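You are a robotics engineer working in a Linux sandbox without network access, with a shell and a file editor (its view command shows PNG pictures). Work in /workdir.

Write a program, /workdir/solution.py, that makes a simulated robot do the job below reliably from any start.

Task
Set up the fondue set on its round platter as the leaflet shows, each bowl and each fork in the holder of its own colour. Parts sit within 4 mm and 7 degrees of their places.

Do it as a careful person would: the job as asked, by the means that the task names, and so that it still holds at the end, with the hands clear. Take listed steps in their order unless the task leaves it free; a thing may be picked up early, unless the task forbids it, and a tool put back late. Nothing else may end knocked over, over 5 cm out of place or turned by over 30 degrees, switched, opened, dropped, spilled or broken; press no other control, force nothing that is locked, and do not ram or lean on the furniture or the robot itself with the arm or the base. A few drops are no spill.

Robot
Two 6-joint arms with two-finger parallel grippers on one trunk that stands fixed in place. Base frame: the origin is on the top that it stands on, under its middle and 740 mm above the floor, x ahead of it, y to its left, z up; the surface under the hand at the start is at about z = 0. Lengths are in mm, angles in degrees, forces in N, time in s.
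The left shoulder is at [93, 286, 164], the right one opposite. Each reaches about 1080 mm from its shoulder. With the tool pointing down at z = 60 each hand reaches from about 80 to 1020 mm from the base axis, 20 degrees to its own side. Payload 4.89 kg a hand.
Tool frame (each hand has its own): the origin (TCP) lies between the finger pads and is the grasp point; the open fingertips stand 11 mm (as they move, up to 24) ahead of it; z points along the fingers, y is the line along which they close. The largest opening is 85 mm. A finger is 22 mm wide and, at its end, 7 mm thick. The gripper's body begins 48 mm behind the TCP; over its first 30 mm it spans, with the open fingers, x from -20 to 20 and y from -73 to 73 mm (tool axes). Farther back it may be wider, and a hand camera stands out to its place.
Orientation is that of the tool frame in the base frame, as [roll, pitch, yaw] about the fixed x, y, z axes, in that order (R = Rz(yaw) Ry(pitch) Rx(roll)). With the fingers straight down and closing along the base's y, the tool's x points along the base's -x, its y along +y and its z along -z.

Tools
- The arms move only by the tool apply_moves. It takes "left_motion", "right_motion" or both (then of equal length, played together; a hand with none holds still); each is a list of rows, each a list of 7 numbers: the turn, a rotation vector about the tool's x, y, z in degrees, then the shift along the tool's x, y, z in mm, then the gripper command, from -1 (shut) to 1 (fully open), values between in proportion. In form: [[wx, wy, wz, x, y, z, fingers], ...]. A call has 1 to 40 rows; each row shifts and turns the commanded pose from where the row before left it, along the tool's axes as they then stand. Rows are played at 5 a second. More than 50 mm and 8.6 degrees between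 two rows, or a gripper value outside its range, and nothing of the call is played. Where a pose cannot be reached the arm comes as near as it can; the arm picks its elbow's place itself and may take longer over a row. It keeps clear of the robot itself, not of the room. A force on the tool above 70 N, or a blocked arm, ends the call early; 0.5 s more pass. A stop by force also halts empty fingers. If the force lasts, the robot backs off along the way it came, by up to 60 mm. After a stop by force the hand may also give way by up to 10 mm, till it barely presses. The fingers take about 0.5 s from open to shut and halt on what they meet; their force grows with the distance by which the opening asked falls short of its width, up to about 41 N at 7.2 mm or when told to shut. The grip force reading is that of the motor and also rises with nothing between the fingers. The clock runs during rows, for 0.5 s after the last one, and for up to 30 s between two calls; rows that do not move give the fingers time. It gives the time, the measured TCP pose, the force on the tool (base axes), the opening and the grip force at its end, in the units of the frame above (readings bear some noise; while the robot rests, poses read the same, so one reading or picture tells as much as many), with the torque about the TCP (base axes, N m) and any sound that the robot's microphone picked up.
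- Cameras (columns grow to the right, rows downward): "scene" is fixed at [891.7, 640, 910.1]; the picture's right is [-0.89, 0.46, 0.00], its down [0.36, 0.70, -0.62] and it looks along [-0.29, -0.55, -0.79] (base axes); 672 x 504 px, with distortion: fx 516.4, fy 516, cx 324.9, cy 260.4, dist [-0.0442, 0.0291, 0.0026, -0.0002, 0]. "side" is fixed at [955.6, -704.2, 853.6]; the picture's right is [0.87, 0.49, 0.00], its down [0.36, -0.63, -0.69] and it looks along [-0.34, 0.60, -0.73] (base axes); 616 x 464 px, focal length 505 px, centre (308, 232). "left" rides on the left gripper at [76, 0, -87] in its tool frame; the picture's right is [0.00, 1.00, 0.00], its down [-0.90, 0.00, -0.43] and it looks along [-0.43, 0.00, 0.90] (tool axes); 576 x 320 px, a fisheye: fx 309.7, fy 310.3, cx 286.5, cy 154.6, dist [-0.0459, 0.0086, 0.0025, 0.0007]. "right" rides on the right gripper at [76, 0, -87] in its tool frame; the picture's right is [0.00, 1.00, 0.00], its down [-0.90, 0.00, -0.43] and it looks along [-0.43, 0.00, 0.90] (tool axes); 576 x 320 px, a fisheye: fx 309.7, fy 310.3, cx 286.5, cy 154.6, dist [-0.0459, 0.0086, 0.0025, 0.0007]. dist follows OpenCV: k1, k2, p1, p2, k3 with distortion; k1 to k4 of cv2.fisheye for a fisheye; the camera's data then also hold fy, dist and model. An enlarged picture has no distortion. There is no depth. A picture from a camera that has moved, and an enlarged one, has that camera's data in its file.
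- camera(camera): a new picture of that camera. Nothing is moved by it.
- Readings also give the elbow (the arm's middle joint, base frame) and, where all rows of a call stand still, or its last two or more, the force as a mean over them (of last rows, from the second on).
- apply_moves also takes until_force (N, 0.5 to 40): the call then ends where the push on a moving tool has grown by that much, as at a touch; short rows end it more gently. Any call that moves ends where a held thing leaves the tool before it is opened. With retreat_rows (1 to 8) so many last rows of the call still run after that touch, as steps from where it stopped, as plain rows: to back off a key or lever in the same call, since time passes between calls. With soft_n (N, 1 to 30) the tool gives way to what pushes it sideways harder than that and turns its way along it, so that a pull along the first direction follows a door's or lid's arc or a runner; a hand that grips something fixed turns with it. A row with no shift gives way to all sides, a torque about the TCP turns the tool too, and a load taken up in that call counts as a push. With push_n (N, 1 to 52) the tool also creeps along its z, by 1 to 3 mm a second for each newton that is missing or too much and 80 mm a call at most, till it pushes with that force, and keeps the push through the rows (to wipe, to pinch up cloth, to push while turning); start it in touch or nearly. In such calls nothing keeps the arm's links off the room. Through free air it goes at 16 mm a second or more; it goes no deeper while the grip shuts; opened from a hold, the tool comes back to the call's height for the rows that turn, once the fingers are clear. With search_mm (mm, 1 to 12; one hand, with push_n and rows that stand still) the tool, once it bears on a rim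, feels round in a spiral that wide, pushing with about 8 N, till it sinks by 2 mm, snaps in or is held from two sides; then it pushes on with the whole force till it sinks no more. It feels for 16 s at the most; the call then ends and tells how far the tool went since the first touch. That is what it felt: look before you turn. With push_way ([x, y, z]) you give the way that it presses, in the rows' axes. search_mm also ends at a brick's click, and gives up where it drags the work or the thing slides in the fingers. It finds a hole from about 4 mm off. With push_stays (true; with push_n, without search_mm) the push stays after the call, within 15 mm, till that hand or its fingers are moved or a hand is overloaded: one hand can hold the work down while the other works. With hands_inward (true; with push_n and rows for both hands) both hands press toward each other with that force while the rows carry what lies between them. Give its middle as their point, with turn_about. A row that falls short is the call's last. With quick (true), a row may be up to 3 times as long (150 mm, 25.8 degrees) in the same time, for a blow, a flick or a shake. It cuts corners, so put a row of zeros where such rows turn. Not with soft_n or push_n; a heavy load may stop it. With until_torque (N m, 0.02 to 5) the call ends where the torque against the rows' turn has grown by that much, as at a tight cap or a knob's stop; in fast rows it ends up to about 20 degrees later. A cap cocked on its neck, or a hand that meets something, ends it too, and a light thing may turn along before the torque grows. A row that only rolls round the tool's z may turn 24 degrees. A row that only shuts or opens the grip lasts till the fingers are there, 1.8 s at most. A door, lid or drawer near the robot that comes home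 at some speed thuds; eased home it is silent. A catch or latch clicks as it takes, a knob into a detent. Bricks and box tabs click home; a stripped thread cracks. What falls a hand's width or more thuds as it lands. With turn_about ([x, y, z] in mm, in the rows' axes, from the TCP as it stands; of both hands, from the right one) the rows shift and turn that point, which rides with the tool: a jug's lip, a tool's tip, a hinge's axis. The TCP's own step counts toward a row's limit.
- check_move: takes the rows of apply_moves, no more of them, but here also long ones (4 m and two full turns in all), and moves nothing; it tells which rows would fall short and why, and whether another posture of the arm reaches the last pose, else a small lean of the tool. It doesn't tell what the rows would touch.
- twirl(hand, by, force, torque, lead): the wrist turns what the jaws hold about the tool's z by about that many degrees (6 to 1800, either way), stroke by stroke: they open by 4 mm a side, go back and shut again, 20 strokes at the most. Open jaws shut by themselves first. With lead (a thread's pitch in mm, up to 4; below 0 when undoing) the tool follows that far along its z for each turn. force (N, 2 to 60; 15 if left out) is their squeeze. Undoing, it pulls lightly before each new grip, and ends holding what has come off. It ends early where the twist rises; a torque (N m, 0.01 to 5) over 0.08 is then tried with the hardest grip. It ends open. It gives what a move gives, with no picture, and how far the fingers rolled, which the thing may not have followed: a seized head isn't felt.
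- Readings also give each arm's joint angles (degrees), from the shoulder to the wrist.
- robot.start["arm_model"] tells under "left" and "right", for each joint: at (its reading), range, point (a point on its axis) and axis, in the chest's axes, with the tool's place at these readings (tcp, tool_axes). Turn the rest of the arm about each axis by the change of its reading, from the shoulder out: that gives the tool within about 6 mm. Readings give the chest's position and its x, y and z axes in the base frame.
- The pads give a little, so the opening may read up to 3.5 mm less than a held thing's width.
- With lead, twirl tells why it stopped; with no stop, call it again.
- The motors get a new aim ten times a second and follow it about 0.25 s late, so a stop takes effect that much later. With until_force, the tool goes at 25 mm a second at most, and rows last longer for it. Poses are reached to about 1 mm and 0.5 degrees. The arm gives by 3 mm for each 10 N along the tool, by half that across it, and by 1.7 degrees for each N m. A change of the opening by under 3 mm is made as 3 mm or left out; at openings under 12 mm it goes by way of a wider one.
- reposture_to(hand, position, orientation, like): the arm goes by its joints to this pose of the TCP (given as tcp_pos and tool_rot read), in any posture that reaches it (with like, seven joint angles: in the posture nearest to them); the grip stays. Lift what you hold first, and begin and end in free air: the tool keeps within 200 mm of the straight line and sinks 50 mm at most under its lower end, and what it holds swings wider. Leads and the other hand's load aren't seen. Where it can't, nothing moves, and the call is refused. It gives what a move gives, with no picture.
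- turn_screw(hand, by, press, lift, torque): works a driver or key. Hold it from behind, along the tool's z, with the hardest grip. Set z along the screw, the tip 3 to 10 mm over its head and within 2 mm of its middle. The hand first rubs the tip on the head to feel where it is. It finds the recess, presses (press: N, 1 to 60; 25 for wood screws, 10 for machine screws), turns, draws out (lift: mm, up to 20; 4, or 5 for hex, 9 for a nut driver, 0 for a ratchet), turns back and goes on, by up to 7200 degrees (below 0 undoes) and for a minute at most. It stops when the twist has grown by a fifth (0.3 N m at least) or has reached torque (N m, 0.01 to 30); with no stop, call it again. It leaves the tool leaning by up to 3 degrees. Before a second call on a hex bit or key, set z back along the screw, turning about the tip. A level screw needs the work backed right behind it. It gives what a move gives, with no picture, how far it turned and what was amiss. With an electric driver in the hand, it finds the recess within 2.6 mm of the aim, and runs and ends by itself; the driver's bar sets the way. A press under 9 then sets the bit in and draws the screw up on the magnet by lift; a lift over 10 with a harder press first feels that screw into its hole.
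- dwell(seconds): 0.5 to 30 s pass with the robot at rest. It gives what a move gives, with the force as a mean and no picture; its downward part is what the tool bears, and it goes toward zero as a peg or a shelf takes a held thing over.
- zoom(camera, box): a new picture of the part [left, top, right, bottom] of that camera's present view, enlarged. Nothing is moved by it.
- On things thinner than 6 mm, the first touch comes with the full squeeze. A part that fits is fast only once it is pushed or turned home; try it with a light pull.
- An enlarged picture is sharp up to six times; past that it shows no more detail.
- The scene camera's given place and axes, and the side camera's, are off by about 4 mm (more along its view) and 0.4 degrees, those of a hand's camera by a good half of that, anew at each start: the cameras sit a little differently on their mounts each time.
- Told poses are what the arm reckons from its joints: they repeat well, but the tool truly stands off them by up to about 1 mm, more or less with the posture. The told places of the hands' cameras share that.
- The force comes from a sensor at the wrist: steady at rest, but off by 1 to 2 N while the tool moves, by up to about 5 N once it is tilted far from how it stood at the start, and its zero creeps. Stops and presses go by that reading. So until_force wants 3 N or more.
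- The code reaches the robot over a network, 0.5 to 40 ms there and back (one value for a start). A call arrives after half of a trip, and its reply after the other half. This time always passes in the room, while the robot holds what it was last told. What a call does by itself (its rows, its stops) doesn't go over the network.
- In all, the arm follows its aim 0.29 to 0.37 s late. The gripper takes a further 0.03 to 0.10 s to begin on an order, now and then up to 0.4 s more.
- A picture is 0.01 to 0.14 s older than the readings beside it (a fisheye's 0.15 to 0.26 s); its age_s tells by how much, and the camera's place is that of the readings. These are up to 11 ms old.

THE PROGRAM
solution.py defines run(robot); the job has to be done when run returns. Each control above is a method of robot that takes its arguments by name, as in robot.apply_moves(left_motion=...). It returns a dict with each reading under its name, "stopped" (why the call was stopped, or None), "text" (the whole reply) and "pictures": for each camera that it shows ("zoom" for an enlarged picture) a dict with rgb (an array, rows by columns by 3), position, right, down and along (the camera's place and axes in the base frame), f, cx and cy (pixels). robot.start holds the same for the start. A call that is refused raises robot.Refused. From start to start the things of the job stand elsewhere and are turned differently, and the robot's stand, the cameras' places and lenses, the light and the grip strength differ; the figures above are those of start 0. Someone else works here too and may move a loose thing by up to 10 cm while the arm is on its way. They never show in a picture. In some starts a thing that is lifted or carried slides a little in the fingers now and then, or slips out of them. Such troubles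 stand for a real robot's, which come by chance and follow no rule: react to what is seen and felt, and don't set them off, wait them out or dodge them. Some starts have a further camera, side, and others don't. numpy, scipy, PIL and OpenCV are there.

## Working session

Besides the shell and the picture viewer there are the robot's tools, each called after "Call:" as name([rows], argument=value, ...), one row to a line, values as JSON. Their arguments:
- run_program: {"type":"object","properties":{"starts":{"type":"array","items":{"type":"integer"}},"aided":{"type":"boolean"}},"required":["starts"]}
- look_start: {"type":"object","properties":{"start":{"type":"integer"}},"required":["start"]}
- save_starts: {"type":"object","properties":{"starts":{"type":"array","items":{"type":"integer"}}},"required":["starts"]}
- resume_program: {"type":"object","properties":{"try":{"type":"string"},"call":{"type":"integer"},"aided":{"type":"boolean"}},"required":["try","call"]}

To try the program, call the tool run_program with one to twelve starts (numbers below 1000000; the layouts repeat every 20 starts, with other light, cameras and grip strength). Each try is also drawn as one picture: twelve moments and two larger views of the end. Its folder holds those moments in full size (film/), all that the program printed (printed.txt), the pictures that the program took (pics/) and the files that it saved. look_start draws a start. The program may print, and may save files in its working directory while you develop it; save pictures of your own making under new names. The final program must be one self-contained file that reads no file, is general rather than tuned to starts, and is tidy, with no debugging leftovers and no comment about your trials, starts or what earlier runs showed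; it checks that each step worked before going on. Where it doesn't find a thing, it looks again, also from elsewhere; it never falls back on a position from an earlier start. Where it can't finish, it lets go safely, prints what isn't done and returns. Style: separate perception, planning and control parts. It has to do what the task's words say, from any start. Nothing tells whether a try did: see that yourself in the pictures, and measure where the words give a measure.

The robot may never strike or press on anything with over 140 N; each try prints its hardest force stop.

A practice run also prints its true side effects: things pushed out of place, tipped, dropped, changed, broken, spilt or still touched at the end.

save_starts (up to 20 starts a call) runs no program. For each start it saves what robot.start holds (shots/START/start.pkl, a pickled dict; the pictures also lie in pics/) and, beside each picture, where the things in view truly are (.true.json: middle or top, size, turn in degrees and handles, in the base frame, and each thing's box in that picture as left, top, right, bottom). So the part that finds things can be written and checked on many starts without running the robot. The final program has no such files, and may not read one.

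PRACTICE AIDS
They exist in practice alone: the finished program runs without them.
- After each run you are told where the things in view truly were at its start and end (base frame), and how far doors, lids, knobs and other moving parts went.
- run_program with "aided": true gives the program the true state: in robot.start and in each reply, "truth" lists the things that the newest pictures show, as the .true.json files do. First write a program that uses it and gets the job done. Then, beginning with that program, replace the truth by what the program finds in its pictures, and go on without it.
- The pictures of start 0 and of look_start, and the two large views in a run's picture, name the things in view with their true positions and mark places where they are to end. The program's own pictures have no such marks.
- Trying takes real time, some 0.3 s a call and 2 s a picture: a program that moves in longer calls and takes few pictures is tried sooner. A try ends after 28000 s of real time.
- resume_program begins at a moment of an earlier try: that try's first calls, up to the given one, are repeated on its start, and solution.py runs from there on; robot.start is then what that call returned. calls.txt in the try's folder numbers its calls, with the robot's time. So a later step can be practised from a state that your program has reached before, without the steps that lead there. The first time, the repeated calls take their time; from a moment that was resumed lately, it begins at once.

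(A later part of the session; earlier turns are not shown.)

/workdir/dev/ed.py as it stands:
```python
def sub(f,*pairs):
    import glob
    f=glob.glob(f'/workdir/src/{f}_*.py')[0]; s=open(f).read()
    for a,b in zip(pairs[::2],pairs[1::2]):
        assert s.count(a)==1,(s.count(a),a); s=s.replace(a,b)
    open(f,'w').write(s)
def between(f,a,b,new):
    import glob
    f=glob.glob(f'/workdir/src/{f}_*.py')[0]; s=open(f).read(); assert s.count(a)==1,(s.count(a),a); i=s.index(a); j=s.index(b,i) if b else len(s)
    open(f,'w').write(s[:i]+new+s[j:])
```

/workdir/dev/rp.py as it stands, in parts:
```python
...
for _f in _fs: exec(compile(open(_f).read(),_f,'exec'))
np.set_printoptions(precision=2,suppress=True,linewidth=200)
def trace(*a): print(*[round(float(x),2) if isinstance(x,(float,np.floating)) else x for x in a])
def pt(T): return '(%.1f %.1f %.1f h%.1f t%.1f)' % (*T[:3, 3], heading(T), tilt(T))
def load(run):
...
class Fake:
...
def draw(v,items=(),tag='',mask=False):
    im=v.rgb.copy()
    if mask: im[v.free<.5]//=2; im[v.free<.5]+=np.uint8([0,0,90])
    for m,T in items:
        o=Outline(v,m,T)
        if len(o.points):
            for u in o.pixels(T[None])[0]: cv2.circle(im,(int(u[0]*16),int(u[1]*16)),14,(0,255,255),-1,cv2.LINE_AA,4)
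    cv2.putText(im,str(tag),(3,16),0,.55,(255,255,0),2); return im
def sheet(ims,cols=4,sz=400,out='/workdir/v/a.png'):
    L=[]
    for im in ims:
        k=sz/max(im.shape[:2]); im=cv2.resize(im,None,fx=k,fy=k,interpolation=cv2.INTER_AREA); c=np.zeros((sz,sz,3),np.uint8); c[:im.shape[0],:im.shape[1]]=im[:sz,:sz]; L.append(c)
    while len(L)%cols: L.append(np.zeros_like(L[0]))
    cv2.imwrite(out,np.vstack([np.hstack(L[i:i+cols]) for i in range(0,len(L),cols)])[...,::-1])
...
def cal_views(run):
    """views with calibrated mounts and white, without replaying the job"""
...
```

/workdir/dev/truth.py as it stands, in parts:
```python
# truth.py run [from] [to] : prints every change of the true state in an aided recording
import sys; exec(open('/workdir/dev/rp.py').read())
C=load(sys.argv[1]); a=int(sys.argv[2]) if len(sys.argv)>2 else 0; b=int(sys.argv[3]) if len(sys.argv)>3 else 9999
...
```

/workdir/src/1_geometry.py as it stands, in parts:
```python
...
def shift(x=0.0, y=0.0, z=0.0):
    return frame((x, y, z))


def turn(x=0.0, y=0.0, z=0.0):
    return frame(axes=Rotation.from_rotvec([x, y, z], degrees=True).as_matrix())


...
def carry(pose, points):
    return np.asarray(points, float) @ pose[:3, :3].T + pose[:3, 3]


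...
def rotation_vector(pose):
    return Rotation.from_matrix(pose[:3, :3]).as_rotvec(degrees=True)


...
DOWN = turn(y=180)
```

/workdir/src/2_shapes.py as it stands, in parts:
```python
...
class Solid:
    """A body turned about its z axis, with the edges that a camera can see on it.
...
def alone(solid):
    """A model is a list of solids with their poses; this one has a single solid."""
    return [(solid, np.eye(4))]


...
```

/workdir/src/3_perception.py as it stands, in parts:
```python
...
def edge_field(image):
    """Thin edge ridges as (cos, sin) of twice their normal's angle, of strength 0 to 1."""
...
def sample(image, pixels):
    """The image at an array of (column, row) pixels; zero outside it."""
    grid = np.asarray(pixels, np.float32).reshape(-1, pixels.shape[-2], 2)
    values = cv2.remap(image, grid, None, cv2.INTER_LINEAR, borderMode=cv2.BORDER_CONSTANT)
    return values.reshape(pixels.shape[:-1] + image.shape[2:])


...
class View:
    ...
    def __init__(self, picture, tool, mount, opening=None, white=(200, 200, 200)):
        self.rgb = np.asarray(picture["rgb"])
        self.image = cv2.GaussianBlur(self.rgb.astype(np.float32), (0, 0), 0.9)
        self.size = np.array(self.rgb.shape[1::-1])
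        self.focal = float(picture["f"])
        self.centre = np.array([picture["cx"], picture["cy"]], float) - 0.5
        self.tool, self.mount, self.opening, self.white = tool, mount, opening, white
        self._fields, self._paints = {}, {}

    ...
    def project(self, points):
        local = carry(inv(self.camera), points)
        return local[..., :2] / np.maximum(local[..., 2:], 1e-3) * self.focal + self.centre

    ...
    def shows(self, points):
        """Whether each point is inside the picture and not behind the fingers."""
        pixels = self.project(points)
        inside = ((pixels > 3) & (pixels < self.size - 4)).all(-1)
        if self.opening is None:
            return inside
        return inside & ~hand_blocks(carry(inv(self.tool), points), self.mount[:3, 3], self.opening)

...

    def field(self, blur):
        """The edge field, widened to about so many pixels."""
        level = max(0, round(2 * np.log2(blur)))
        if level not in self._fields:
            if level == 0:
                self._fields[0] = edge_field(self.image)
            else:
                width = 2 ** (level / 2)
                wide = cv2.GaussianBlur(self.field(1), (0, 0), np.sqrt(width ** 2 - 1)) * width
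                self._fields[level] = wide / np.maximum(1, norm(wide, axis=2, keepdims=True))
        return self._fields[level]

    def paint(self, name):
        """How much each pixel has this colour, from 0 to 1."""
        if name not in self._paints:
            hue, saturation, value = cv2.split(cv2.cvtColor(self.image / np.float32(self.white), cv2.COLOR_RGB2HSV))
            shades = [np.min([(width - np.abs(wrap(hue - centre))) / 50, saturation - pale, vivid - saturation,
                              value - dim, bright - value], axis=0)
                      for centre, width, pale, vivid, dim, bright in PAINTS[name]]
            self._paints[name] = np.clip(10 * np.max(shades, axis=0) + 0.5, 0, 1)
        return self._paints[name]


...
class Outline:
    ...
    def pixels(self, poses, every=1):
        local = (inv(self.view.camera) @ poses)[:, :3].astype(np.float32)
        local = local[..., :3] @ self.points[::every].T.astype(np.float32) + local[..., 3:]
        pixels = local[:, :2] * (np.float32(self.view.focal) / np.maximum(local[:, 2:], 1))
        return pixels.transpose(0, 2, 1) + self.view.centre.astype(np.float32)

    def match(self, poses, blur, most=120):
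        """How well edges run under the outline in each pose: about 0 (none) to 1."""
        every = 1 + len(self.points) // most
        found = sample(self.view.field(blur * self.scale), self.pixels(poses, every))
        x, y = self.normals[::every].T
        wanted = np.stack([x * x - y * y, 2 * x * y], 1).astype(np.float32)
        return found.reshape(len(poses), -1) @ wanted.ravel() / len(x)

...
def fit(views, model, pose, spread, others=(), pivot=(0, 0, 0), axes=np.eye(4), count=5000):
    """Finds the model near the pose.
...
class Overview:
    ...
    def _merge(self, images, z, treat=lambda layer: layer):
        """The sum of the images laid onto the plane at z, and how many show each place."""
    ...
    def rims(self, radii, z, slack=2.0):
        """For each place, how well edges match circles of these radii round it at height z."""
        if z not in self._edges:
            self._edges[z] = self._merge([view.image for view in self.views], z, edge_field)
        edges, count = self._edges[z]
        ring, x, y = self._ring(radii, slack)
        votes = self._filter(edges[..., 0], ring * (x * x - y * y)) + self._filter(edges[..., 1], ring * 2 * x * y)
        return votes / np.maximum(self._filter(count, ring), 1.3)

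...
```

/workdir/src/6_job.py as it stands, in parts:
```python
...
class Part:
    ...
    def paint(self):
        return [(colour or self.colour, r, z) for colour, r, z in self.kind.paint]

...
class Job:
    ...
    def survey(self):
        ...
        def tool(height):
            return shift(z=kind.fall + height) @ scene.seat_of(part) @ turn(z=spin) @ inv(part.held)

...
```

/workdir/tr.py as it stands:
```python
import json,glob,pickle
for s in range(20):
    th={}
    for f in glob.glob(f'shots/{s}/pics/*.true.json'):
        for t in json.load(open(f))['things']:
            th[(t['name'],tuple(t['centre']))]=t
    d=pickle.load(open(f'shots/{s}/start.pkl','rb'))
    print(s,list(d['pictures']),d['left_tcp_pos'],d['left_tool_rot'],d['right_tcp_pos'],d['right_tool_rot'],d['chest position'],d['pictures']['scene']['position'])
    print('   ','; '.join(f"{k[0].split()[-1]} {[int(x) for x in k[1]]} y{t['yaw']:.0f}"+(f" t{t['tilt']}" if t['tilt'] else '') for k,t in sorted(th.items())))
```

View /workdir/v/a.png

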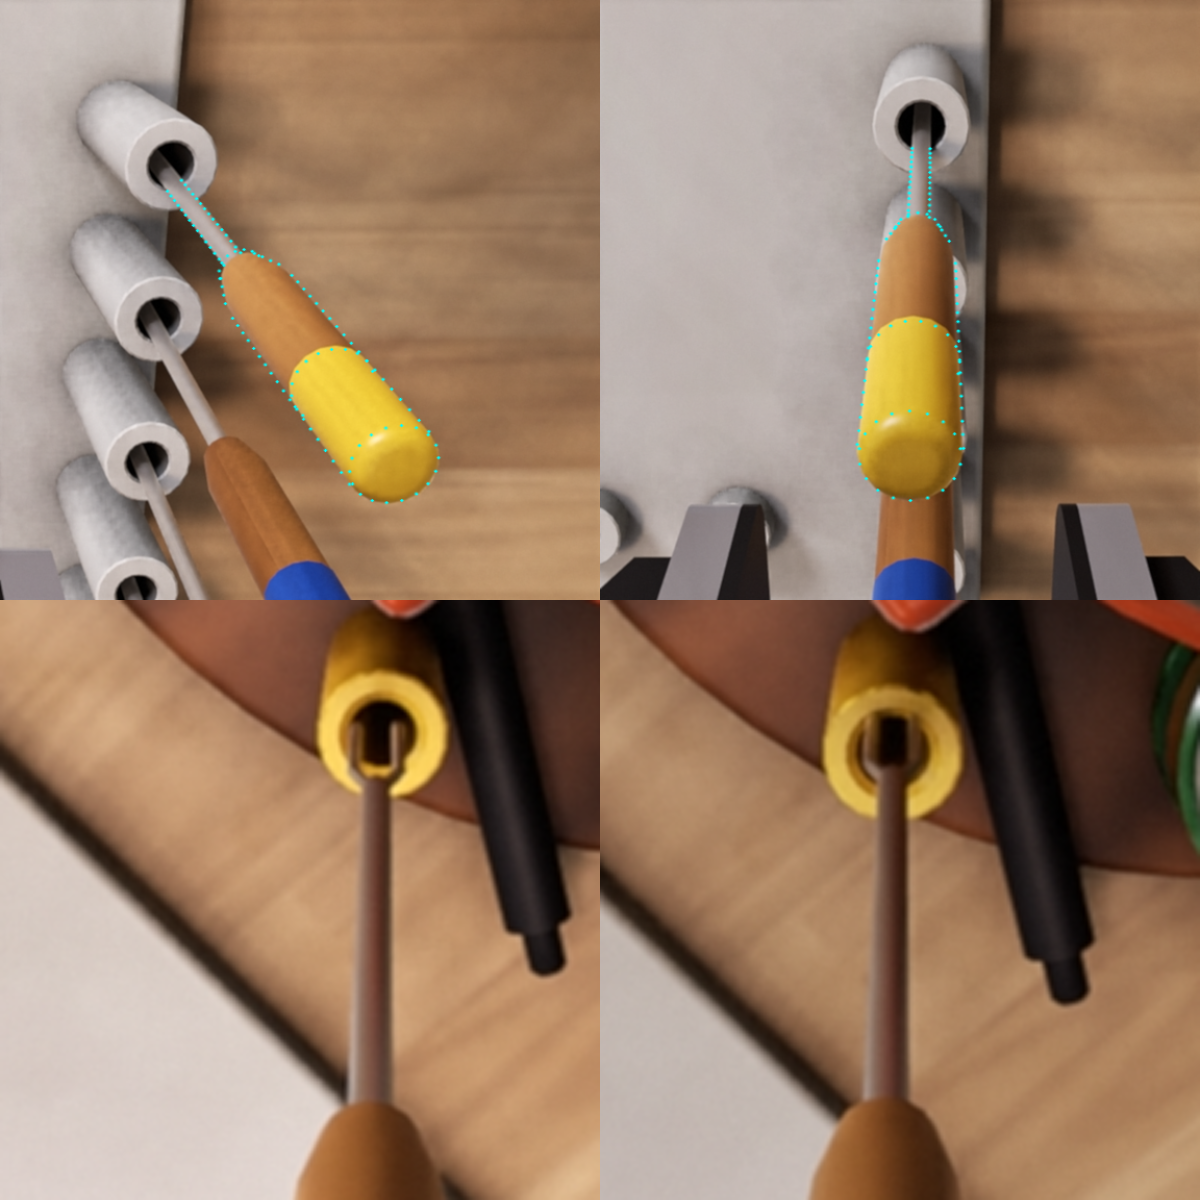

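```bash
cd /workdir && python3 - <<'E'
exec(open('dev/rp.py').read())
V=pickle.load(open('dev/forkv.pkl','rb'))
T=shift(544.1,442.3,11.6)@turn(y=5.03)
ims=[]
for k in (343,345,348):
    v=V[k]; e=carry(inv(T),v.eye); u=np.array([-e[1],e[0],0]); u/=norm(u)
    zs=np.arange(225,55,-.2); rs=np.arange(-12,12,.05)
    pts=rs[None,:,None]*u+zs[:,None,None]*np.array([0,0,1.])
    im=sample(v.rgb,v.project(carry(T,pts)))
    im=np.ascontiguousarray(im)
    for r in (-6.5,-5.5,-2,2,5.5,6.5): im[::6,int((r+12)/.05)]=(0,255,255)
    for z in range(60,225,10): cv2.putText(im,str(z),(0,int((225-z)/.2)+4),0,.45,(255,0,0),1); im[int((225-z)/.2),30:60]=(255,0,0)
    ims.append(im)
cv2.imwrite('v/a.png',np.hstack(ims)[...,::-1])
E
```

```text
(no output)
```

View /workdir/v/a.png

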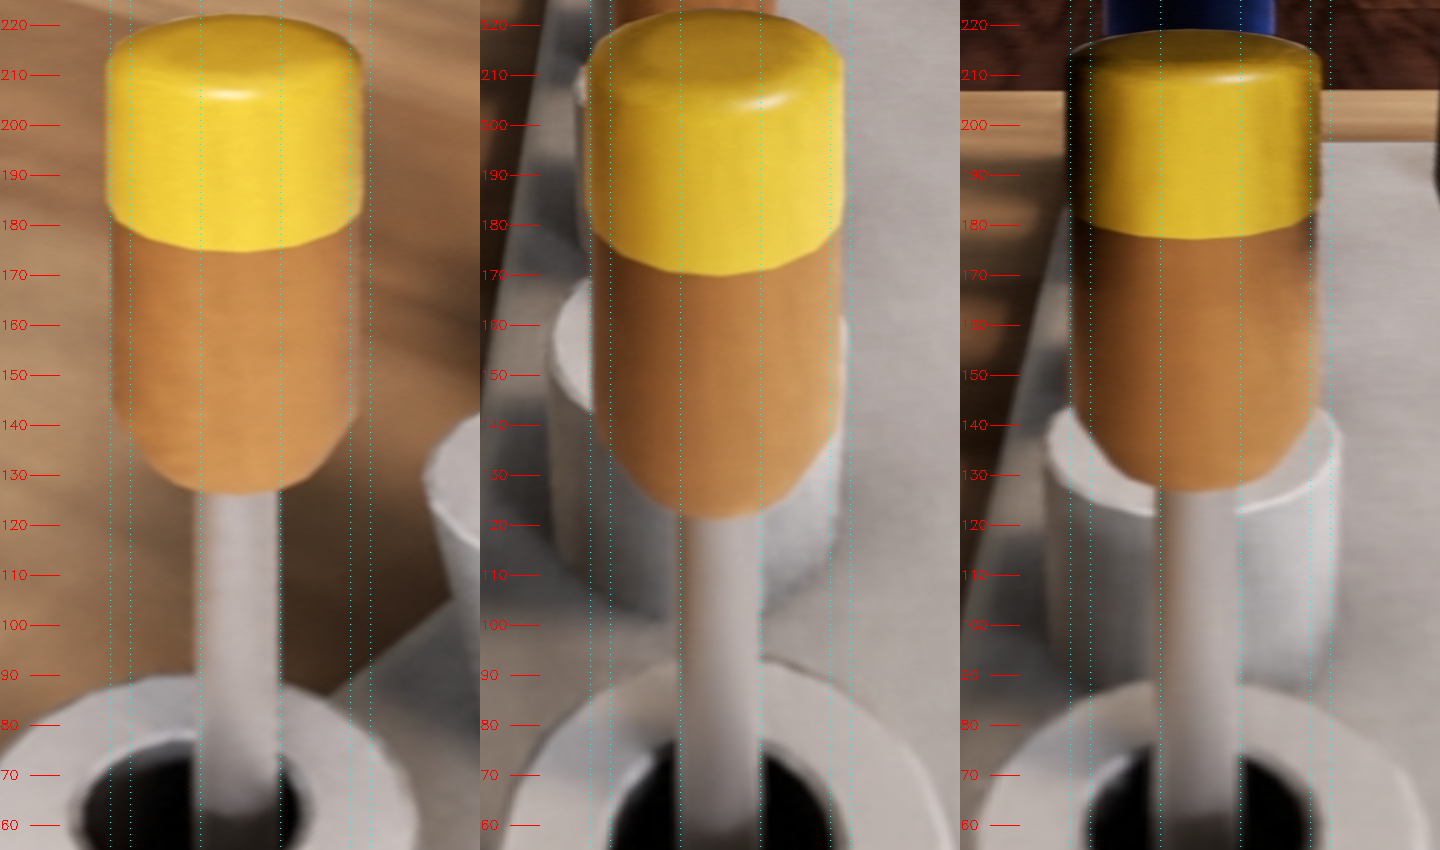

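```bash
cd /workdir && python3 - <<'E'
exec(open('dev/rp.py').read())
V,P,C=cal_views('014_start7')
T=[t for t in C[400][2]['truth'] if 'fork' in t['name']]; print(T)
ims=[]
for k in V:
    if 386<=k<=405:
        v=V[k]; g=np.stack(np.meshgrid(np.arange(520,780,.25),np.arange(480,260,-.25)),-1); pts=np.dstack([g,np.full(g.shape[:2],15.)])
        im=np.ascontiguousarray(sample(v.rgb,v.project(pts))); cv2.putText(im,str(k),(3,30),0,1,(255,255,0),2); ims.append(im); print(k,v.shows(np.array([[650,366,15.]])))
sheet(ims,4,480)
E
```

```text
[{'name': 'fondue fork', 'centre': [629.0, 442.0, 119.0], 'size': [13.0, 13.0, 215.0], 'yaw': 90.0, 'tilt': 5, 'foot_top_z': [12.0, 227.0]}, {'name': 'fondue fork', 'centre': [650.0, 366.0, 18.0], 'size': [13.0, 13.0, 215.0], 'yaw': 77.0, 'tilt': 90, 'foot_top_z': [11.0, 25.0]}, {'name': 'fondue fork', 'centre': [705.0, 442.0, 119.0], 'size': [13.0, 13.0, 215.0], 'yaw': 90.0, 'tilt': 5, 'foot_top_z': [12.0, 227.0]}]
387 [False]
389 [ True]
395 [ True]
397 [ True]
399 [False]
401 [ True]
403 [ True]
405 [ True]
```

View /workdir/v/a.png

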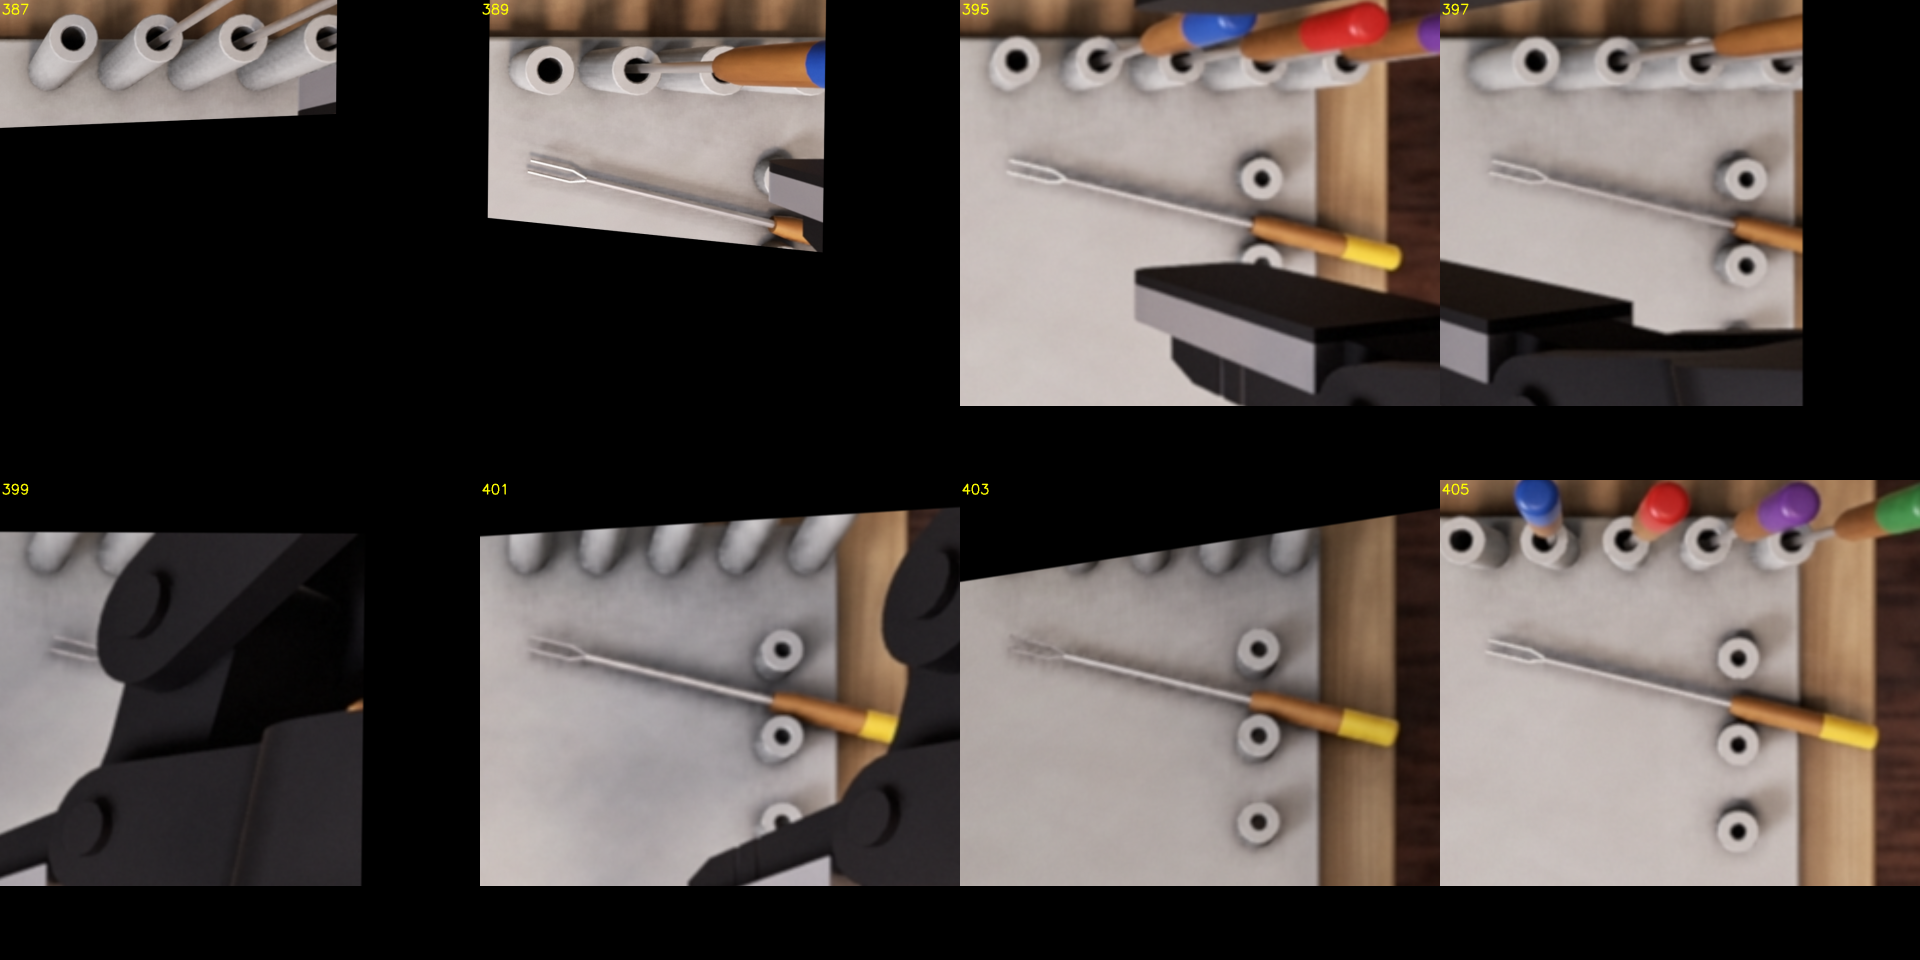

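```bash
cd /workdir && tail -1 runs/014_start7/printed.txt; python3 - <<'E'
exec(open('dev/ed.py').read())
between(2,'FORK = alone(','\nLEAFLET_CORNERS','''TINE = [((0, 3.9, 0), (0, 3.9, 23)), ((0, 2.5, 0), (0, 2.5, 22)), ((0, 3.9, 23), (0, 2, 30)),
        ((-0.7, 2.5, 0), (-0.7, 3.9, 0))]
FORK = alone(Solid([(0, 30), (2, 30), (2, 135), (4, 135), (6.2, 146), (6.2, 187), (6.45, 187), (6.45, 213),
                    (4.5, 215), (0, 215)], [(4, 135), (6.45, 187), (6.2, 213.5)],
                   [(2.05, 34, 2.05, 132), (4, 135, 6.2, 146), (6.2, 147, 6.2, 184), (6.45, 188, 6.45, 212)],
                   [np.multiply(line, (1, side, 1)) for side in (-1, 1) for line in TINE]))
''')
E
python3 - <<'E'
exec(open('/workdir/dev/rp.py').read())
V=pickle.load(open('/workdir/dev/forkv.pkl','rb'))
ST=Solid([(5.75,0),(11,0),(11,70),(5.75,70)])
for st in (shift(553,442,119)@turn(y=5.2)@shift(z=-107.5), shift(547,444.8,10.2)@turn(y=4.2,x=.7), shift(562,442,14),shift(558,447,8)@turn(x=2)):
    f=fit([V[343],V[345]],FORK,st,(8,8,8,6,6,0),[(ST,shift(546,442,12))],pivot=(0,0,208),count=9000); print(pt(f.pose),f.scores,carry(f.pose,(0,0,215)))
T=shift(544.1,442.3,11.6)@turn(y=5.03)
held=inv(V[348].tool)@T; print(held[:3,3],rotation_vector(held@DOWN))
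held=shift(y=-carry(held,(0,0,190))[1])@held
ims=[]
for ks in ((352,353),(352,),(356,),(359,360)):
  vs=[V[k] for k in ks]; tool=vs[0].tool; pivot=carry(inv(held),(0,0,12))
  for sp in ((1.5,1.5,1.5,.7,3,0),(6,1.5,14,1,12,0)):
    f=fit(vs,FORK,tool@held,sp,(),pivot,tool); ch=inv(tool)@f.pose; print(ks,sp,ch[:3,3],rotation_vector(ch@DOWN),round(f.score,2),'centre',carry(f.pose,(0,0,107.5)),pt(f.pose))
  ims.append(draw(vs[0],[(FORK,f.pose)])[20:320,150:450])
sheet(ims[1:],3,600)
E
```

```text
calls 491 sim 962.0 cpu 220
(543.5 442.2 11.1 h-0.0 t5.2) [0.49729835987091064, 0.504298210144043] [562.88 442.63 225.25]
(543.8 442.2 10.4 h-0.0 t5.1) [0.5111036896705627, 0.5039799213409424] [562.76 442.63 224.57]
(543.6 442.2 11.1 h0.0 t5.1) [0.49814900755882263, 0.5045890808105469] [562.86 442.63 225.24]
(543.8 442.3 10.5 h-0.1 t5.1) [0.5118594169616699, 0.5043007135391235] [562.74 442.62 224.62]
[  3.16  -2.71 195.54] [0.88 0.93 0.21]
(352, 353) (1.5, 1.5, 1.5, 0.7, 3, 0) [  4.8   -0.04 195.14] [0.23 1.34 0.2 ] 0.37 centre [586.4  -96.78 209.2 ] (584.3 -95.3 101.7 h-41.5 t1.4)
(352, 353) (6, 1.5, 14, 1, 12, 0) [  3.88   0.05 198.14] [0.18 1.39 0.2 ] 0.37 centre [587.15 -97.44 206.2 ] (585.1 -95.8 98.7 h-41.5 t1.4)
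(352,) (1.5, 1.5, 1.5, 0.7, 3, 0) [  4.3   -0.21 196.06] [0.32 1.12 0.2 ] 0.39 centre [586.46 -96.83 208.3 ] (584.6 -95.7 100.8 h-41.5 t1.2)
(352,) (6, 1.5, 14, 1, 12, 0) [  3.86  -0.13 198.62] [0.27 1.47 0.2 ] 0.41 centre [587.28 -97.56 205.72] (585.0 -95.9 98.3 h-41.5 t1.5)
(356,) (1.5, 1.5, 1.5, 0.7, 3, 0) [  4.45  -0.25 196.01] [0.35 1.15 0.21] 0.34 centre [587.23 -96.67 188.59] (585.4 -95.6 81.1 h-41.5 t1.2)
(356,) (6, 1.5, 14, 1, 12, 0) [  5.12  -0.14 194.11] [0.28 1.12 0.2 ] 0.34 centre [586.68 -96.21 190.49] (584.9 -95.0 83.0 h-41.5 t1.1)
(359, 360) (1.5, 1.5, 1.5, 0.7, 3, 0) [  4.45   0.04 195.81] [0.26 1.27 0.2 ] 0.36 centre [586.34 -97.03 206.31] (584.0 -96.2 98.8 h-41.1 t1.3)
(359, 360) (6, 1.5, 14, 1, 12, 0) [  4.09   0.18 197.84] [0.18 1.55 0.2 ] 0.38 centre [587.   -97.64 204.27] (584.4 -96.3 96.8 h-41.1 t1.6)
```

View /workdir/v/a.png

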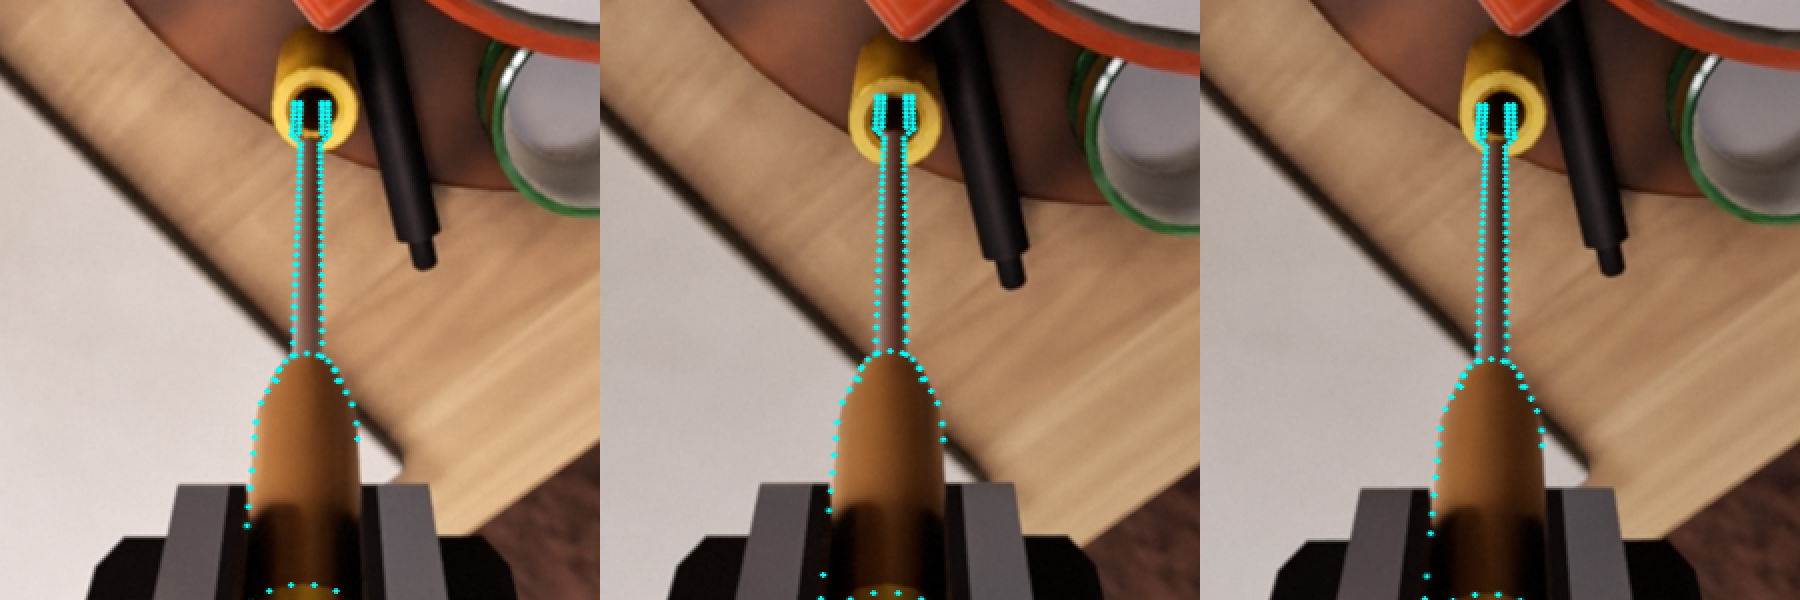

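```bash
cd /workdir && python3 - <<'E'
exec(open('dev/ed.py').read())
between(3,'    def field(self, blur):','    def paint(self, name):','''    def edges_at(self, pixels, blur):
        """The edge field at these pixels, widened to about blur pixels."""
        level = max(0, round(2 * np.log2(blur)))
        width, cell = 2 ** (level / 2), 2 ** max(0, (level - 1) // 2)
        if level not in self._fields:
            edges = edge_field(self.image)
            if level:
                edges = cv2.GaussianBlur(edges, (0, 0), np.sqrt(width ** 2 - 1))[::cell, ::cell] * width
                edges /= np.maximum(1, norm(edges, axis=2, keepdims=True))
            self._fields[level] = np.int16(edges * 10000)
        return sample(self._fields[level], pixels / np.float32(cell)) * np.float32(1e-4)

''')
sub(3,'found = sample(self.view.field(blur * self.scale), self.pixels(poses, every))','found = self.view.edges_at(self.pixels(poses, every), blur * self.scale)',
'''            self._paints[name] = np.clip(10 * np.max(shades, axis=0) + 0.5, 0, 1)
        return self._paints[name]''','''            self._paints[name] = np.uint8(255 * np.clip(10 * np.max(shades, axis=0) + 0.5, 0, 1))
        return self._paints[name] / np.float32(255)''',
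'''        self.rgb = np.asarray(picture["rgb"])
        self.image = cv2.GaussianBlur(self.rgb.astype(np.float32), (0, 0), 0.9)
        self.size = np.array(self.rgb.shape[1::-1])''','''        self.image = cv2.GaussianBlur(np.asarray(picture["rgb"], np.float32), (0, 0), 0.9)
        self.size = np.array(self.image.shape[1::-1])''',
'''        if z not in self._edges:
            self._edges[z] = self._merge([view.image for view in self.views], z, edge_field)
''','''        if z not in self._edges:
            self._edges = dict(list(self._edges.items())[-1:])
            self._edges[z] = self._merge([view.image for view in self.views], z, edge_field)
''')
s=open('dev/rp.py').read()
s=s.replace("np.set_printoptions","View.rgb=property(lambda s: np.clip(s.image,0,255).astype(np.uint8))\nnp.set_printoptions",1); open('dev/rp.py','w').write(s)
E
cat > /tmp/m.py <<'E'
exec(open('/workdir/dev/rp.py').read())
import resource
C=load('014_start11'); rb=Fake(C); print(resource.getrusage(0).ru_maxrss/1e3); t=time.time()
job=Job(rb); job.survey(); print(resource.getrusage(0).ru_maxrss/1e3,time.time()-t)
for p in job.scene.parts: print(p.name,p.pose is not None and pt(p.pose))
E
python3 /tmp/m.py | grep -v "^  spot .*fork\|^  spot .*bowl\|^  spot leg"; python3 tr.py 11
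```

```text
123.368
calibrated left (77.5 1.6 -84.8 h90.4 t25.6) (529.5 6.0 0.0 h-0.0 t0.0)
calibrated right (78.5 2.1 -90.7 h89.7 t25.5) (529.6 7.7 0.0 h0.1 t0.0)
  spot guard (463.6 356.1 11.0 h0.0 t0.0) 0.45 1.0
  spot guard (463.6 366.3 0.3 h-0.0 t4.2) 0.29 1.0
  spot guard (536.8 -442.2 9.9 h0.0 t0.0) 0.2 0.82
  spot trivet (634.8 -252.0 11.8 h0.0 t0.0) 0.55 1.0
  spot trivet (632.7 -235.8 17.6 h14.9 t0.0) 0.15 0.41
  spot trivet (648.4 -240.6 12.3 h8.3 t0.0) 0.15 0.34
  spot pan (535.0 -445.2 11.6 h171.8 t0.0) 0.54 0.84
  spot pan (804.8 -330.3 13.6 h72.9 t0.0) 0.05 0.62
  spot pan (805.7 -349.0 9.9 h94.1 t0.0) 0.06 0.59
  spot crown (724.4 -452.6 7.2 h-1.5 t19.1) 0.47 0.99
  spot crown (717.3 -452.7 16.4 h-0.0 t0.0) 0.17 0.81
  spot crown (610.2 353.2 10.7 h0.0 t0.0) 0.34 0.25
  spot tin (509.4 -202.3 11.7 h0.0 t0.0) 0.43 0.82
  spot tin (505.0 -197.1 3.9 h-0.0 t0.0) 0.25 0.71
  spot tin (421.9 -202.6 1.9 h-0.0 t0.0) 0.32 0.0
  spot cup (422.6 -207.3 12.6 h0.0 t3.6) 0.38 1.0
  spot cup (422.8 -215.2 -0.4 h-0.0 t0.0) 0.23 1.0
  spot cup (413.5 -420.7 3.8 h0.0 t0.0) 0.13 0.97
413.956 72.93460202217102
cup (422.6 -207.3 12.6 h0.0 t3.6)
tin (509.4 -202.3 11.7 h0.0 t0.0)
crown (724.4 -452.6 7.2 h-1.5 t19.1)
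leg (679.2 293.0 12.3 h0.0 t0.0)
leg (679.3 338.9 12.0 h-0.0 t0.0)
leg (679.5 385.0 12.1 h-0.0 t0.0)
trivet (634.8 -252.0 11.8 h0.0 t0.0)
red bowl (506.5 215.5 12.7 h0.0 t0.0)
yellow bowl (610.6 354.8 12.8 h0.0 t0.0)
green bowl (679.4 215.5 12.9 h-0.0 t0.0)
blue bowl (343.8 224.1 0.1 h0.0 t0.0)
purple bowl (592.4 215.6 13.0 h-0.0 t0.0)
pan (535.0 -445.2 11.6 h171.8 t0.0)
guard (463.6 356.1 11.0 h0.0 t0.0)
green fork (736.8 452.2 10.4 h0.1 t6.7)
blue fork (591.2 450.6 8.4 h-0.0 t3.0)
purple fork (661.9 436.5 11.6 h0.0 t3.8)
red fork (627.9 444.7 11.1 h-0.0 t2.3)
yellow fork (551.3 445.9 10.3 h-0.0 t2.5)
0 ['scene', 'right', 'left', 'side'] [536.8, 398.5, 272.8] [-180.0, 0.0, 180.0] [547.3, -122.9, 309.8] [179.9, 0.0, -180.0] [-0.0, 0.1, 164.1] [891.7 640.  910.1]
    crown [677, -428, 20] y150; cup [423, -208, 29] y90; fork [553, 442, 119] y90 t5; fork [629, 442, 119] y90 t5; fork [705, 442, 119] y90 t5; pan [475, -365, 48] y135; platter [537, 6, 41] y89; tin [510, -205, 23] y90; bowl [507, 214, 30] y90; bowl [614, 351, 30] y-41; bowl [680, 214, 30] y90; guard [465, 355, 25] y90; leg [680, 292, 59] y90; leg [680, 338, 59] y90; leg [680, 384, 59] y90; ring [633, -255, 17] y90
1 ['scene', 'right', 'left', 'side'] [587.4, 440.9, 302.3] [180.0, 0.1, 180.0] [547.5, -121.7, 283.5] [179.9, 0.1, 180.0] [-0.0, 0.1, 164.0] [1131.4 -660.5  728.3]
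    crown [675, -410, 20] y90; cup [423, -208, 29] y90; fork [553, 442, 119] y90 t5; fork [629, 442, 119] y90 t5; fork [705, 442, 119] y90 t5; pan [475, -365, 48] y135; platter [530, 5, 41] y90; tin [510, -205, 23] y90; bowl [507, 214, 30] y90; bowl [596, 383, 30] y-7; bowl [680, 214, 30] y90; guard [465, 355, 25] y90; leg [680, 292, 59] y90; leg [680, 338, 59] y90; leg [680, 384, 59] y90; ring [633, -255, 17] y90
2 ['scene', 'right', 'left', 'side'] [616.0, 392.5, 307.3] [180.0, 0.0, 180.0] [571.7, -174.9, 314.7] [-180.0, 0.0, -180.0] [0.1, 0.1, 164.1] [ 927.9 -792.8  734.2]
    crown [695, -376, 20] y-96; cup [426, -217, 29] y91; fork [553, 442, 119] y90 t5; fork [629, 442, 119] y90 t5; fork [705, 442, 119] y90 t5; pan [482, -373, 48] y136; platter [530, 5, 41] y90; tin [513, -212, 23] y91; bowl [507, 214, 30] y90; bowl [593, 370, 30] y-157; bowl [680, 214, 30] y90; guard [465, 355, 25] y90; leg [680, 292, 59] y90; leg [680, 338, 59] y90; leg [680, 384, 59] y90; ring [637, -259, 17] y91
3 ['scene', 'right', 'left', 'side'] [674.4, 366.6, 264.4] [180.0, 0.0, 179.9] [555.3, -78.7, 246.7] [180.0, 0.0, -180.0] [-0.1, -0.3, 163.9] [1103.6  670.8  700.4]
    crown [732, -412, 17] y-89 t27; cup [429, -210, 29] y91; fork [553, 442, 119] y90 t5; fork [629, 442, 119] y90 t5; fork [705, 442, 119] y90 t5; pan [484, -366, 48] y136; platter [529, 0, 41] y91; tin [516, -206, 23] y91; bowl [507, 214, 30] y90; bowl [621, 370, 30] y-165; bowl [680, 214, 30] y90; guard [465, 355, 25] y90; leg [680, 292, 59] y90; leg [680, 338, 59] y90; leg [680, 384, 59] y90; ring [640, -253, 17] y91
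4 ['scene', 'right', 'left', 'side'] [564.7, 391.6, 343.9] [180.0, 0.0, 180.0] [548.7, -118.4, 352.9] [-180.0, 0.1, 180.0] [0.1, -0.0, 164.0] [1170.1 -560.9  796.8]
    crown [713, -415, 20] y-41; cup [423, -208, 29] y90; fork [553, 442, 119] y90 t5; fork [629, 442, 119] y90 t5; fork [705, 442, 119] y90 t5; pan [475, -365, 48] y135; platter [530, 5, 41] y90; tin [510, -205, 23] y90; bowl [507, 214, 30] y90; bowl [560, 316, 30] y-84; bowl [680, 214, 30] y90; guard [439, 365, 25] y-86; leg [680, 292, 59] y90; leg [680, 338, 59] y90; leg [680, 384, 59] y90; ring [633, -255, 17] y90
5 ['scene', 'right', 'left', 'side'] [584.7, 294.7, 278.1] [179.9, 0.1, 179.8] [546.7, -126.4, 311.8] [180.0, 0.1, -180.0] [0.1, 0.0, 163.9] [1017.6 -594.5  884.2]
    crown [724, -419, 17] y-45 t23; cup [423, -208, 29] y90; fork [553, 442, 119] y90 t5; fork [629, 442, 119] y90 t5; fork [705, 442, 119] y90 t5; pan [475, -365, 48] y135; platter [539, 5, 41] y89; tin [510, -205, 23] y90; bowl [507, 214, 30] y90; bowl [629, 302, 30] y87; bowl [680, 214, 30] y90; guard [465, 355, 25] y90; leg [680, 292, 59] y90; leg [680, 338, 59] y90; leg [680, 384, 59] y90; ring [633, -255, 17] y90
6 ['scene', 'right', 'left', 'side'] [547.1, 349.2, 323.7] [180.0, 0.0, 180.0] [537.4, -161.3, 317.3] [179.9, 0.0, -180.0] [-0.1, -0.1, 164.0] [1124.   569.9  757.3]
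    crown [674, -471, 14] y-101 t16; cup [423, -208, 29] y90; fork [553, 442, 119] y90 t5; fork [629, 442, 119] y90 t5; fork [705, 442, 119] y90 t5; pan [527, -433, 48] y-5; platter [539, 5, 41] y90; tin [499, -222, 23] y34; bowl [507, 214, 30] y90; bowl [615, 337, 30] y-48; bowl [680, 214, 30] y90; guard [465, 355, 25] y90; leg [680, 292, 59] y90; leg [680, 338, 59] y90; leg [680, 384, 59] y90; ring [633, -255, 17] y90
7 ['scene', 'right', 'left', 'side'] [557.2, 314.8, 338.7] [-180.0, 0.0, 180.0] [550.8, -107.1, 287.3] [179.9, 0.0, 179.9] [-0.1, -0.0, 163.9] [ 753.4 -719.7  873.7]
    crown [729, -435, 18] y-14 t28; cup [426, -214, 29] y91; fork [553, 442, 119] y90 t5; fork [629, 442, 119] y90 t5; fork [705, 442, 119] y90 t5; pan [482, -370, 48] y136; platter [545, 14, 41] y90; tin [512, -194, 23] y74; bowl [507, 214, 30] y90; bowl [588, 354, 30] y111; bowl [680, 214, 30] y90; guard [465, 355, 25] y90; leg [680, 292, 59] y90; leg [680, 338, 59] y90; leg [680, 384, 59] y90; ring [637, -257, 17] y91
8 ['scene', 'right', 'left', 'side'] [643.1, 450.8, 279.5] [180.0, 0.0, -180.0] [637.2, -102.5, 250.6] [-180.0, 0.0, -180.0] [0.0, 0.0, 163.9] [ 1238.2 -1259.8  1274.9]
    crown [718, -459, 16] y120 t20; cup [423, -208, 29] y90; fork [553, 442, 119] y90 t5; fork [629, 442, 119] y90 t5; fork [705, 442, 119] y90 t5; pan [475, -365, 48] y135; platter [570, 2, 41] y89; tin [510, -205, 23] y90; bowl [507, 214, 30] y90; bowl [592, 334, 30] y-161; bowl [680, 214, 30] y90; guard [465, 355, 25] y90; leg [680, 292, 59] y90; leg [680, 338, 59] y90; leg [680, 384, 59] y90; ring [633, -255, 17] y90
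9 ['scene', 'right', 'left', 'side'] [636.2, 395.1, 288.8] [-180.0, 0.0, 179.9] [529.8, -184.5, 326.2] [-180.0, 0.0, 180.0] [0.1, 0.1, 164.1] [1413.6 -943.7 1420.3]
    crown [656, -466, 15] y39 t19; cup [423, -208, 29] y90; fork [553, 442, 119] y90 t5; fork [629, 442, 119] y90 t5; fork [705, 442, 119] y90 t5; pan [475, -365, 48] y135; platter [544, 8, 41] y90; tin [515, -189, 23] y-179; bowl [507, 214, 30] y90; bowl [614, 387, 30] y16; bowl [680, 214, 30] y90; guard [465, 355, 25] y90; leg [680, 292, 59] y90; leg [680, 338, 59] y90; leg [680, 384, 59] y90; ring [633, -255, 17] y90
10 ['scene', 'right', 'left', 'side'] [504.0, 344.5, 314.6] [-180.0, 0.0, 180.0] [532.3, -176.1, 315.4] [179.9, 0.0, 180.0] [0.1, -0.2, 163.8] [1042.2  412.7  938.8]
    crown [722, -437, 17] y-85 t24; cup [420, -210, 29] y92; fork [553, 442, 119] y90 t5; fork [629, 442, 119] y90 t5; fork [705, 442, 119] y90 t5; pan [543, -425, 48] y2; platter [530, 5, 41] y90; tin [507, -204, 23] y92; bowl [507, 214, 30] y90; bowl [627, 339, 30] y80; bowl [680, 214, 30] y90; guard [465, 355, 25] y90; leg [680, 292, 59] y90; leg [680, 338, 59] y90; leg [680, 384, 59] y90; ring [631, -250, 17] y92
11 ['scene', 'right', 'left', 'side'] [671.9, 319.1, 251.1] [180.0, 0.0, 180.0] [551.7, -101.6, 290.4] [179.9, 0.0, -180.0] [0.0, 0.0, 164.1] [1149.8 -614.6  805. ]
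    crown [727, -457, 15] y-89 t20; cup [423, -208, 29] y90; fork [553, 442, 119] y90 t5; fork [629, 442, 119] y90 t5; fork [705, 442, 119] y90 t5; pan [535, -448, 48] y82; platter [530, 5, 41] y90; tin [510, -205, 23] y90; bowl [507, 214, 30] y90; bowl [612, 354, 30] y58; bowl [680, 214, 30] y90; guard [465, 355, 25] y90; leg [680, 292, 59] y90; leg [680, 338, 59] y90; leg [680, 384, 59] y90; ring [633, -255, 17] y90
12 ['scene', 'right', 'left', 'side'] [614.6, 392.2, 331.6] [180.0, 0.0, -180.0] [551.4, -103.2, 279.2] [179.9, 0.0, -180.0] [0.0, -0.0, 163.9] [ 933.2 -641.6  935.4]
    crown [706, -450, 18] y31 t28; cup [421, -210, 29] y90; fork [553, 442, 119] y90 t5; fork [629, 442, 119] y90 t5; fork [705, 442, 119] y90 t5; pan [508, -448, 48] y-157; platter [530, 5, 41] y90; tin [508, -207, 23] y90; bowl [507, 214, 30] y90; bowl [597, 334, 30] y126; bowl [680, 214, 30] y90; guard [465, 355, 25] y90; leg [680, 292, 59] y90; leg [680, 338, 59] y90; leg [680, 384, 59] y90; ring [654, -233, 17] y91
13 ['scene', 'right', 'left', 'side'] [577.7, 394.6, 301.1] [-180.0, 0.1, 180.0] [660.4, -192.2, 262.7] [180.0, 0.0, -180.0] [-0.0, 0.0, 163.9] [929.  587.8 880.7]
    crown [669, -465, 15] y-24 t19; cup [423, -208, 29] y90; fork [553, 442, 119] y90 t5; fork [629, 442, 119] y90 t5; fork [705, 442, 119] y90 t5; pan [475, -365, 48] y135; platter [530, 5, 41] y90; tin [510, -205, 23] y90; bowl [507, 214, 30] y90; bowl [597, 340, 30] y-127; bowl [680, 214, 30] y90; guard [465, 355, 25] y90; leg [680, 292, 59] y90; leg [680, 338, 59] y90; leg [680, 384, 59] y90; ring [633, -255, 17] y90
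14 ['scene', 'right', 'left', 'side'] [541.7, 413.3, 306.6] [180.0, -0.1, 180.0] [546.8, -125.8, 257.7] [-180.0, 0.0, 180.0] [-0.0, -0.1, 164.2] [ 906.5 -528.9  991.2]
    crown [729, -386, 15] y-104 t19; cup [423, -208, 29] y90; fork [553, 442, 119] y90 t5; fork [629, 442, 119] y90 t5; fork [705, 442, 119] y90 t5; pan [475, -365, 48] y135; platter [573, 8, 41] y88; tin [510, -205, 23] y90; bowl [507, 214, 30] y90; bowl [585, 379, 30] y103; bowl [680, 214, 30] y90; guard [465, 355, 25] y90; leg [680, 292, 59] y90; leg [680, 338, 59] y90; leg [680, 384, 59] y90; ring [633, -255, 17] y90
15 ['scene', 'right', 'left', 'side'] [500.8, 252.3, 313.0] [180.0, 0.0, -180.0] [530.0, -183.0, 353.6] [180.0, 0.0, -179.8] [0.0, 0.1, 164.0] [1020.2 -466.1  968.3]
    crown [697, -389, 20] y113; cup [413, -200, 29] y-175; fork [553, 442, 119] y90 t5; fork [629, 442, 119] y90 t5; fork [705, 442, 119] y90 t5; pan [475, -365, 48] y135; platter [578, 7, 41] y92; tin [510, -205, 23] y90; bowl [507, 214, 30] y90; bowl [616, 385, 30] y1; bowl [680, 214, 30] y90; guard [492, 336, 25] y-90; leg [680, 292, 59] y90; leg [680, 338, 59] y90; leg [680, 384, 59] y90; ring [633, -255, 17] y90
16 ['scene', 'right', 'left', 'side'] [471.0, 364.1, 340.3] [180.0, 0.0, -180.0] [632.2, -187.9, 281.3] [180.0, 0.0, 180.0] [0.1, 0.0, 164.2] [931.4 543.9 943.2]
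    crown [695, -399, 20] y-125; cup [426, -216, 29] y92; fork [551, 447, 119] y91 t5; fork [627, 448, 119] y91 t5; fork [703, 449, 119] y91 t5; pan [483, -372, 48] y137; platter [530, 5, 41] y90; tin [513, -211, 23] y92; bowl [509, 219, 30] y91; bowl [629, 388, 30] y88; bowl [682, 221, 30] y91; guard [465, 359, 25] y91; leg [680, 345, 59] y91; leg [680, 391, 59] y91; leg [681, 299, 59] y91; ring [638, -257, 17] y92
17 ['scene', 'right', 'left', 'side'] [601.3, 447.8, 288.5] [180.0, 0.0, 180.0] [545.8, -128.8, 308.5] [179.9, 0.1, 180.0] [-0.1, 0.1, 164.0] [1334.1 -746.9 1044. ]
    crown [728, -397, 16] y-45 t20; cup [423, -208, 29] y90; fork [553, 442, 119] y90 t5; fork [629, 442, 119] y90 t5; fork [705, 442, 119] y90 t5; pan [475, -365, 48] y135; platter [538, 0, 41] y92; tin [510, -205, 23] y90; bowl [507, 214, 30] y90; bowl [626, 385, 30] y-93; bowl [680, 214, 30] y90; guard [465, 355, 25] y90; leg [680, 292, 59] y90; leg [680, 338, 59] y90; leg [680, 384, 59] y90; ring [633, -255, 17] y90
18 ['scene', 'right', 'left', 'side'] [567.2, 282.3, 326.0] [180.0, 0.0, 180.0] [523.5, -202.5, 248.3] [179.9, 0.0, 180.0] [-0.2, -0.1, 163.8] [1040.3  746.9  708.8]
    crown [692, -427, 20] y-148; cup [423, -208, 29] y90; fork [541, 451, 119] y92 t5; fork [617, 454, 119] y92 t5; fork [693, 457, 119] y92 t5; pan [474, -447, 48] y99; platter [530, 5, 41] y90; tin [510, -205, 23] y90; bowl [505, 221, 30] y92; bowl [591, 316, 30] y92; bowl [678, 228, 30] y92; guard [457, 360, 25] y92; leg [671, 398, 59] y92; leg [673, 352, 59] y92; leg [675, 306, 59] y92; ring [633, -255, 17] y90
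19 ['scene', 'right', 'left', 'side'] [539.0, 394.2, 293.5] [-180.0, -0.1, -180.0] [551.0, -107.1, 271.4] [179.9, 0.1, -180.0] [0.1, 0.0, 164.0] [902.2 685.5 861.5]
    crown [727, -386, 16] y-135 t21; cup [423, -208, 29] y90; fork [553, 442, 119] y90 t5; fork [629, 442, 119] y90 t5; fork [705, 442, 119] y90 t5; pan [475, -365, 48] y135; platter [542, 8, 41] y88; tin [510, -205, 23] y90; bowl [507, 214, 30] y90; bowl [597, 305, 30] y90; bowl [680, 214, 30] y90; guard [465, 355, 25] y90; leg [680, 292, 59] y90; leg [680, 338, 59] y90; leg [680, 384, 59] y90; ring [633, -255, 17] y90
```

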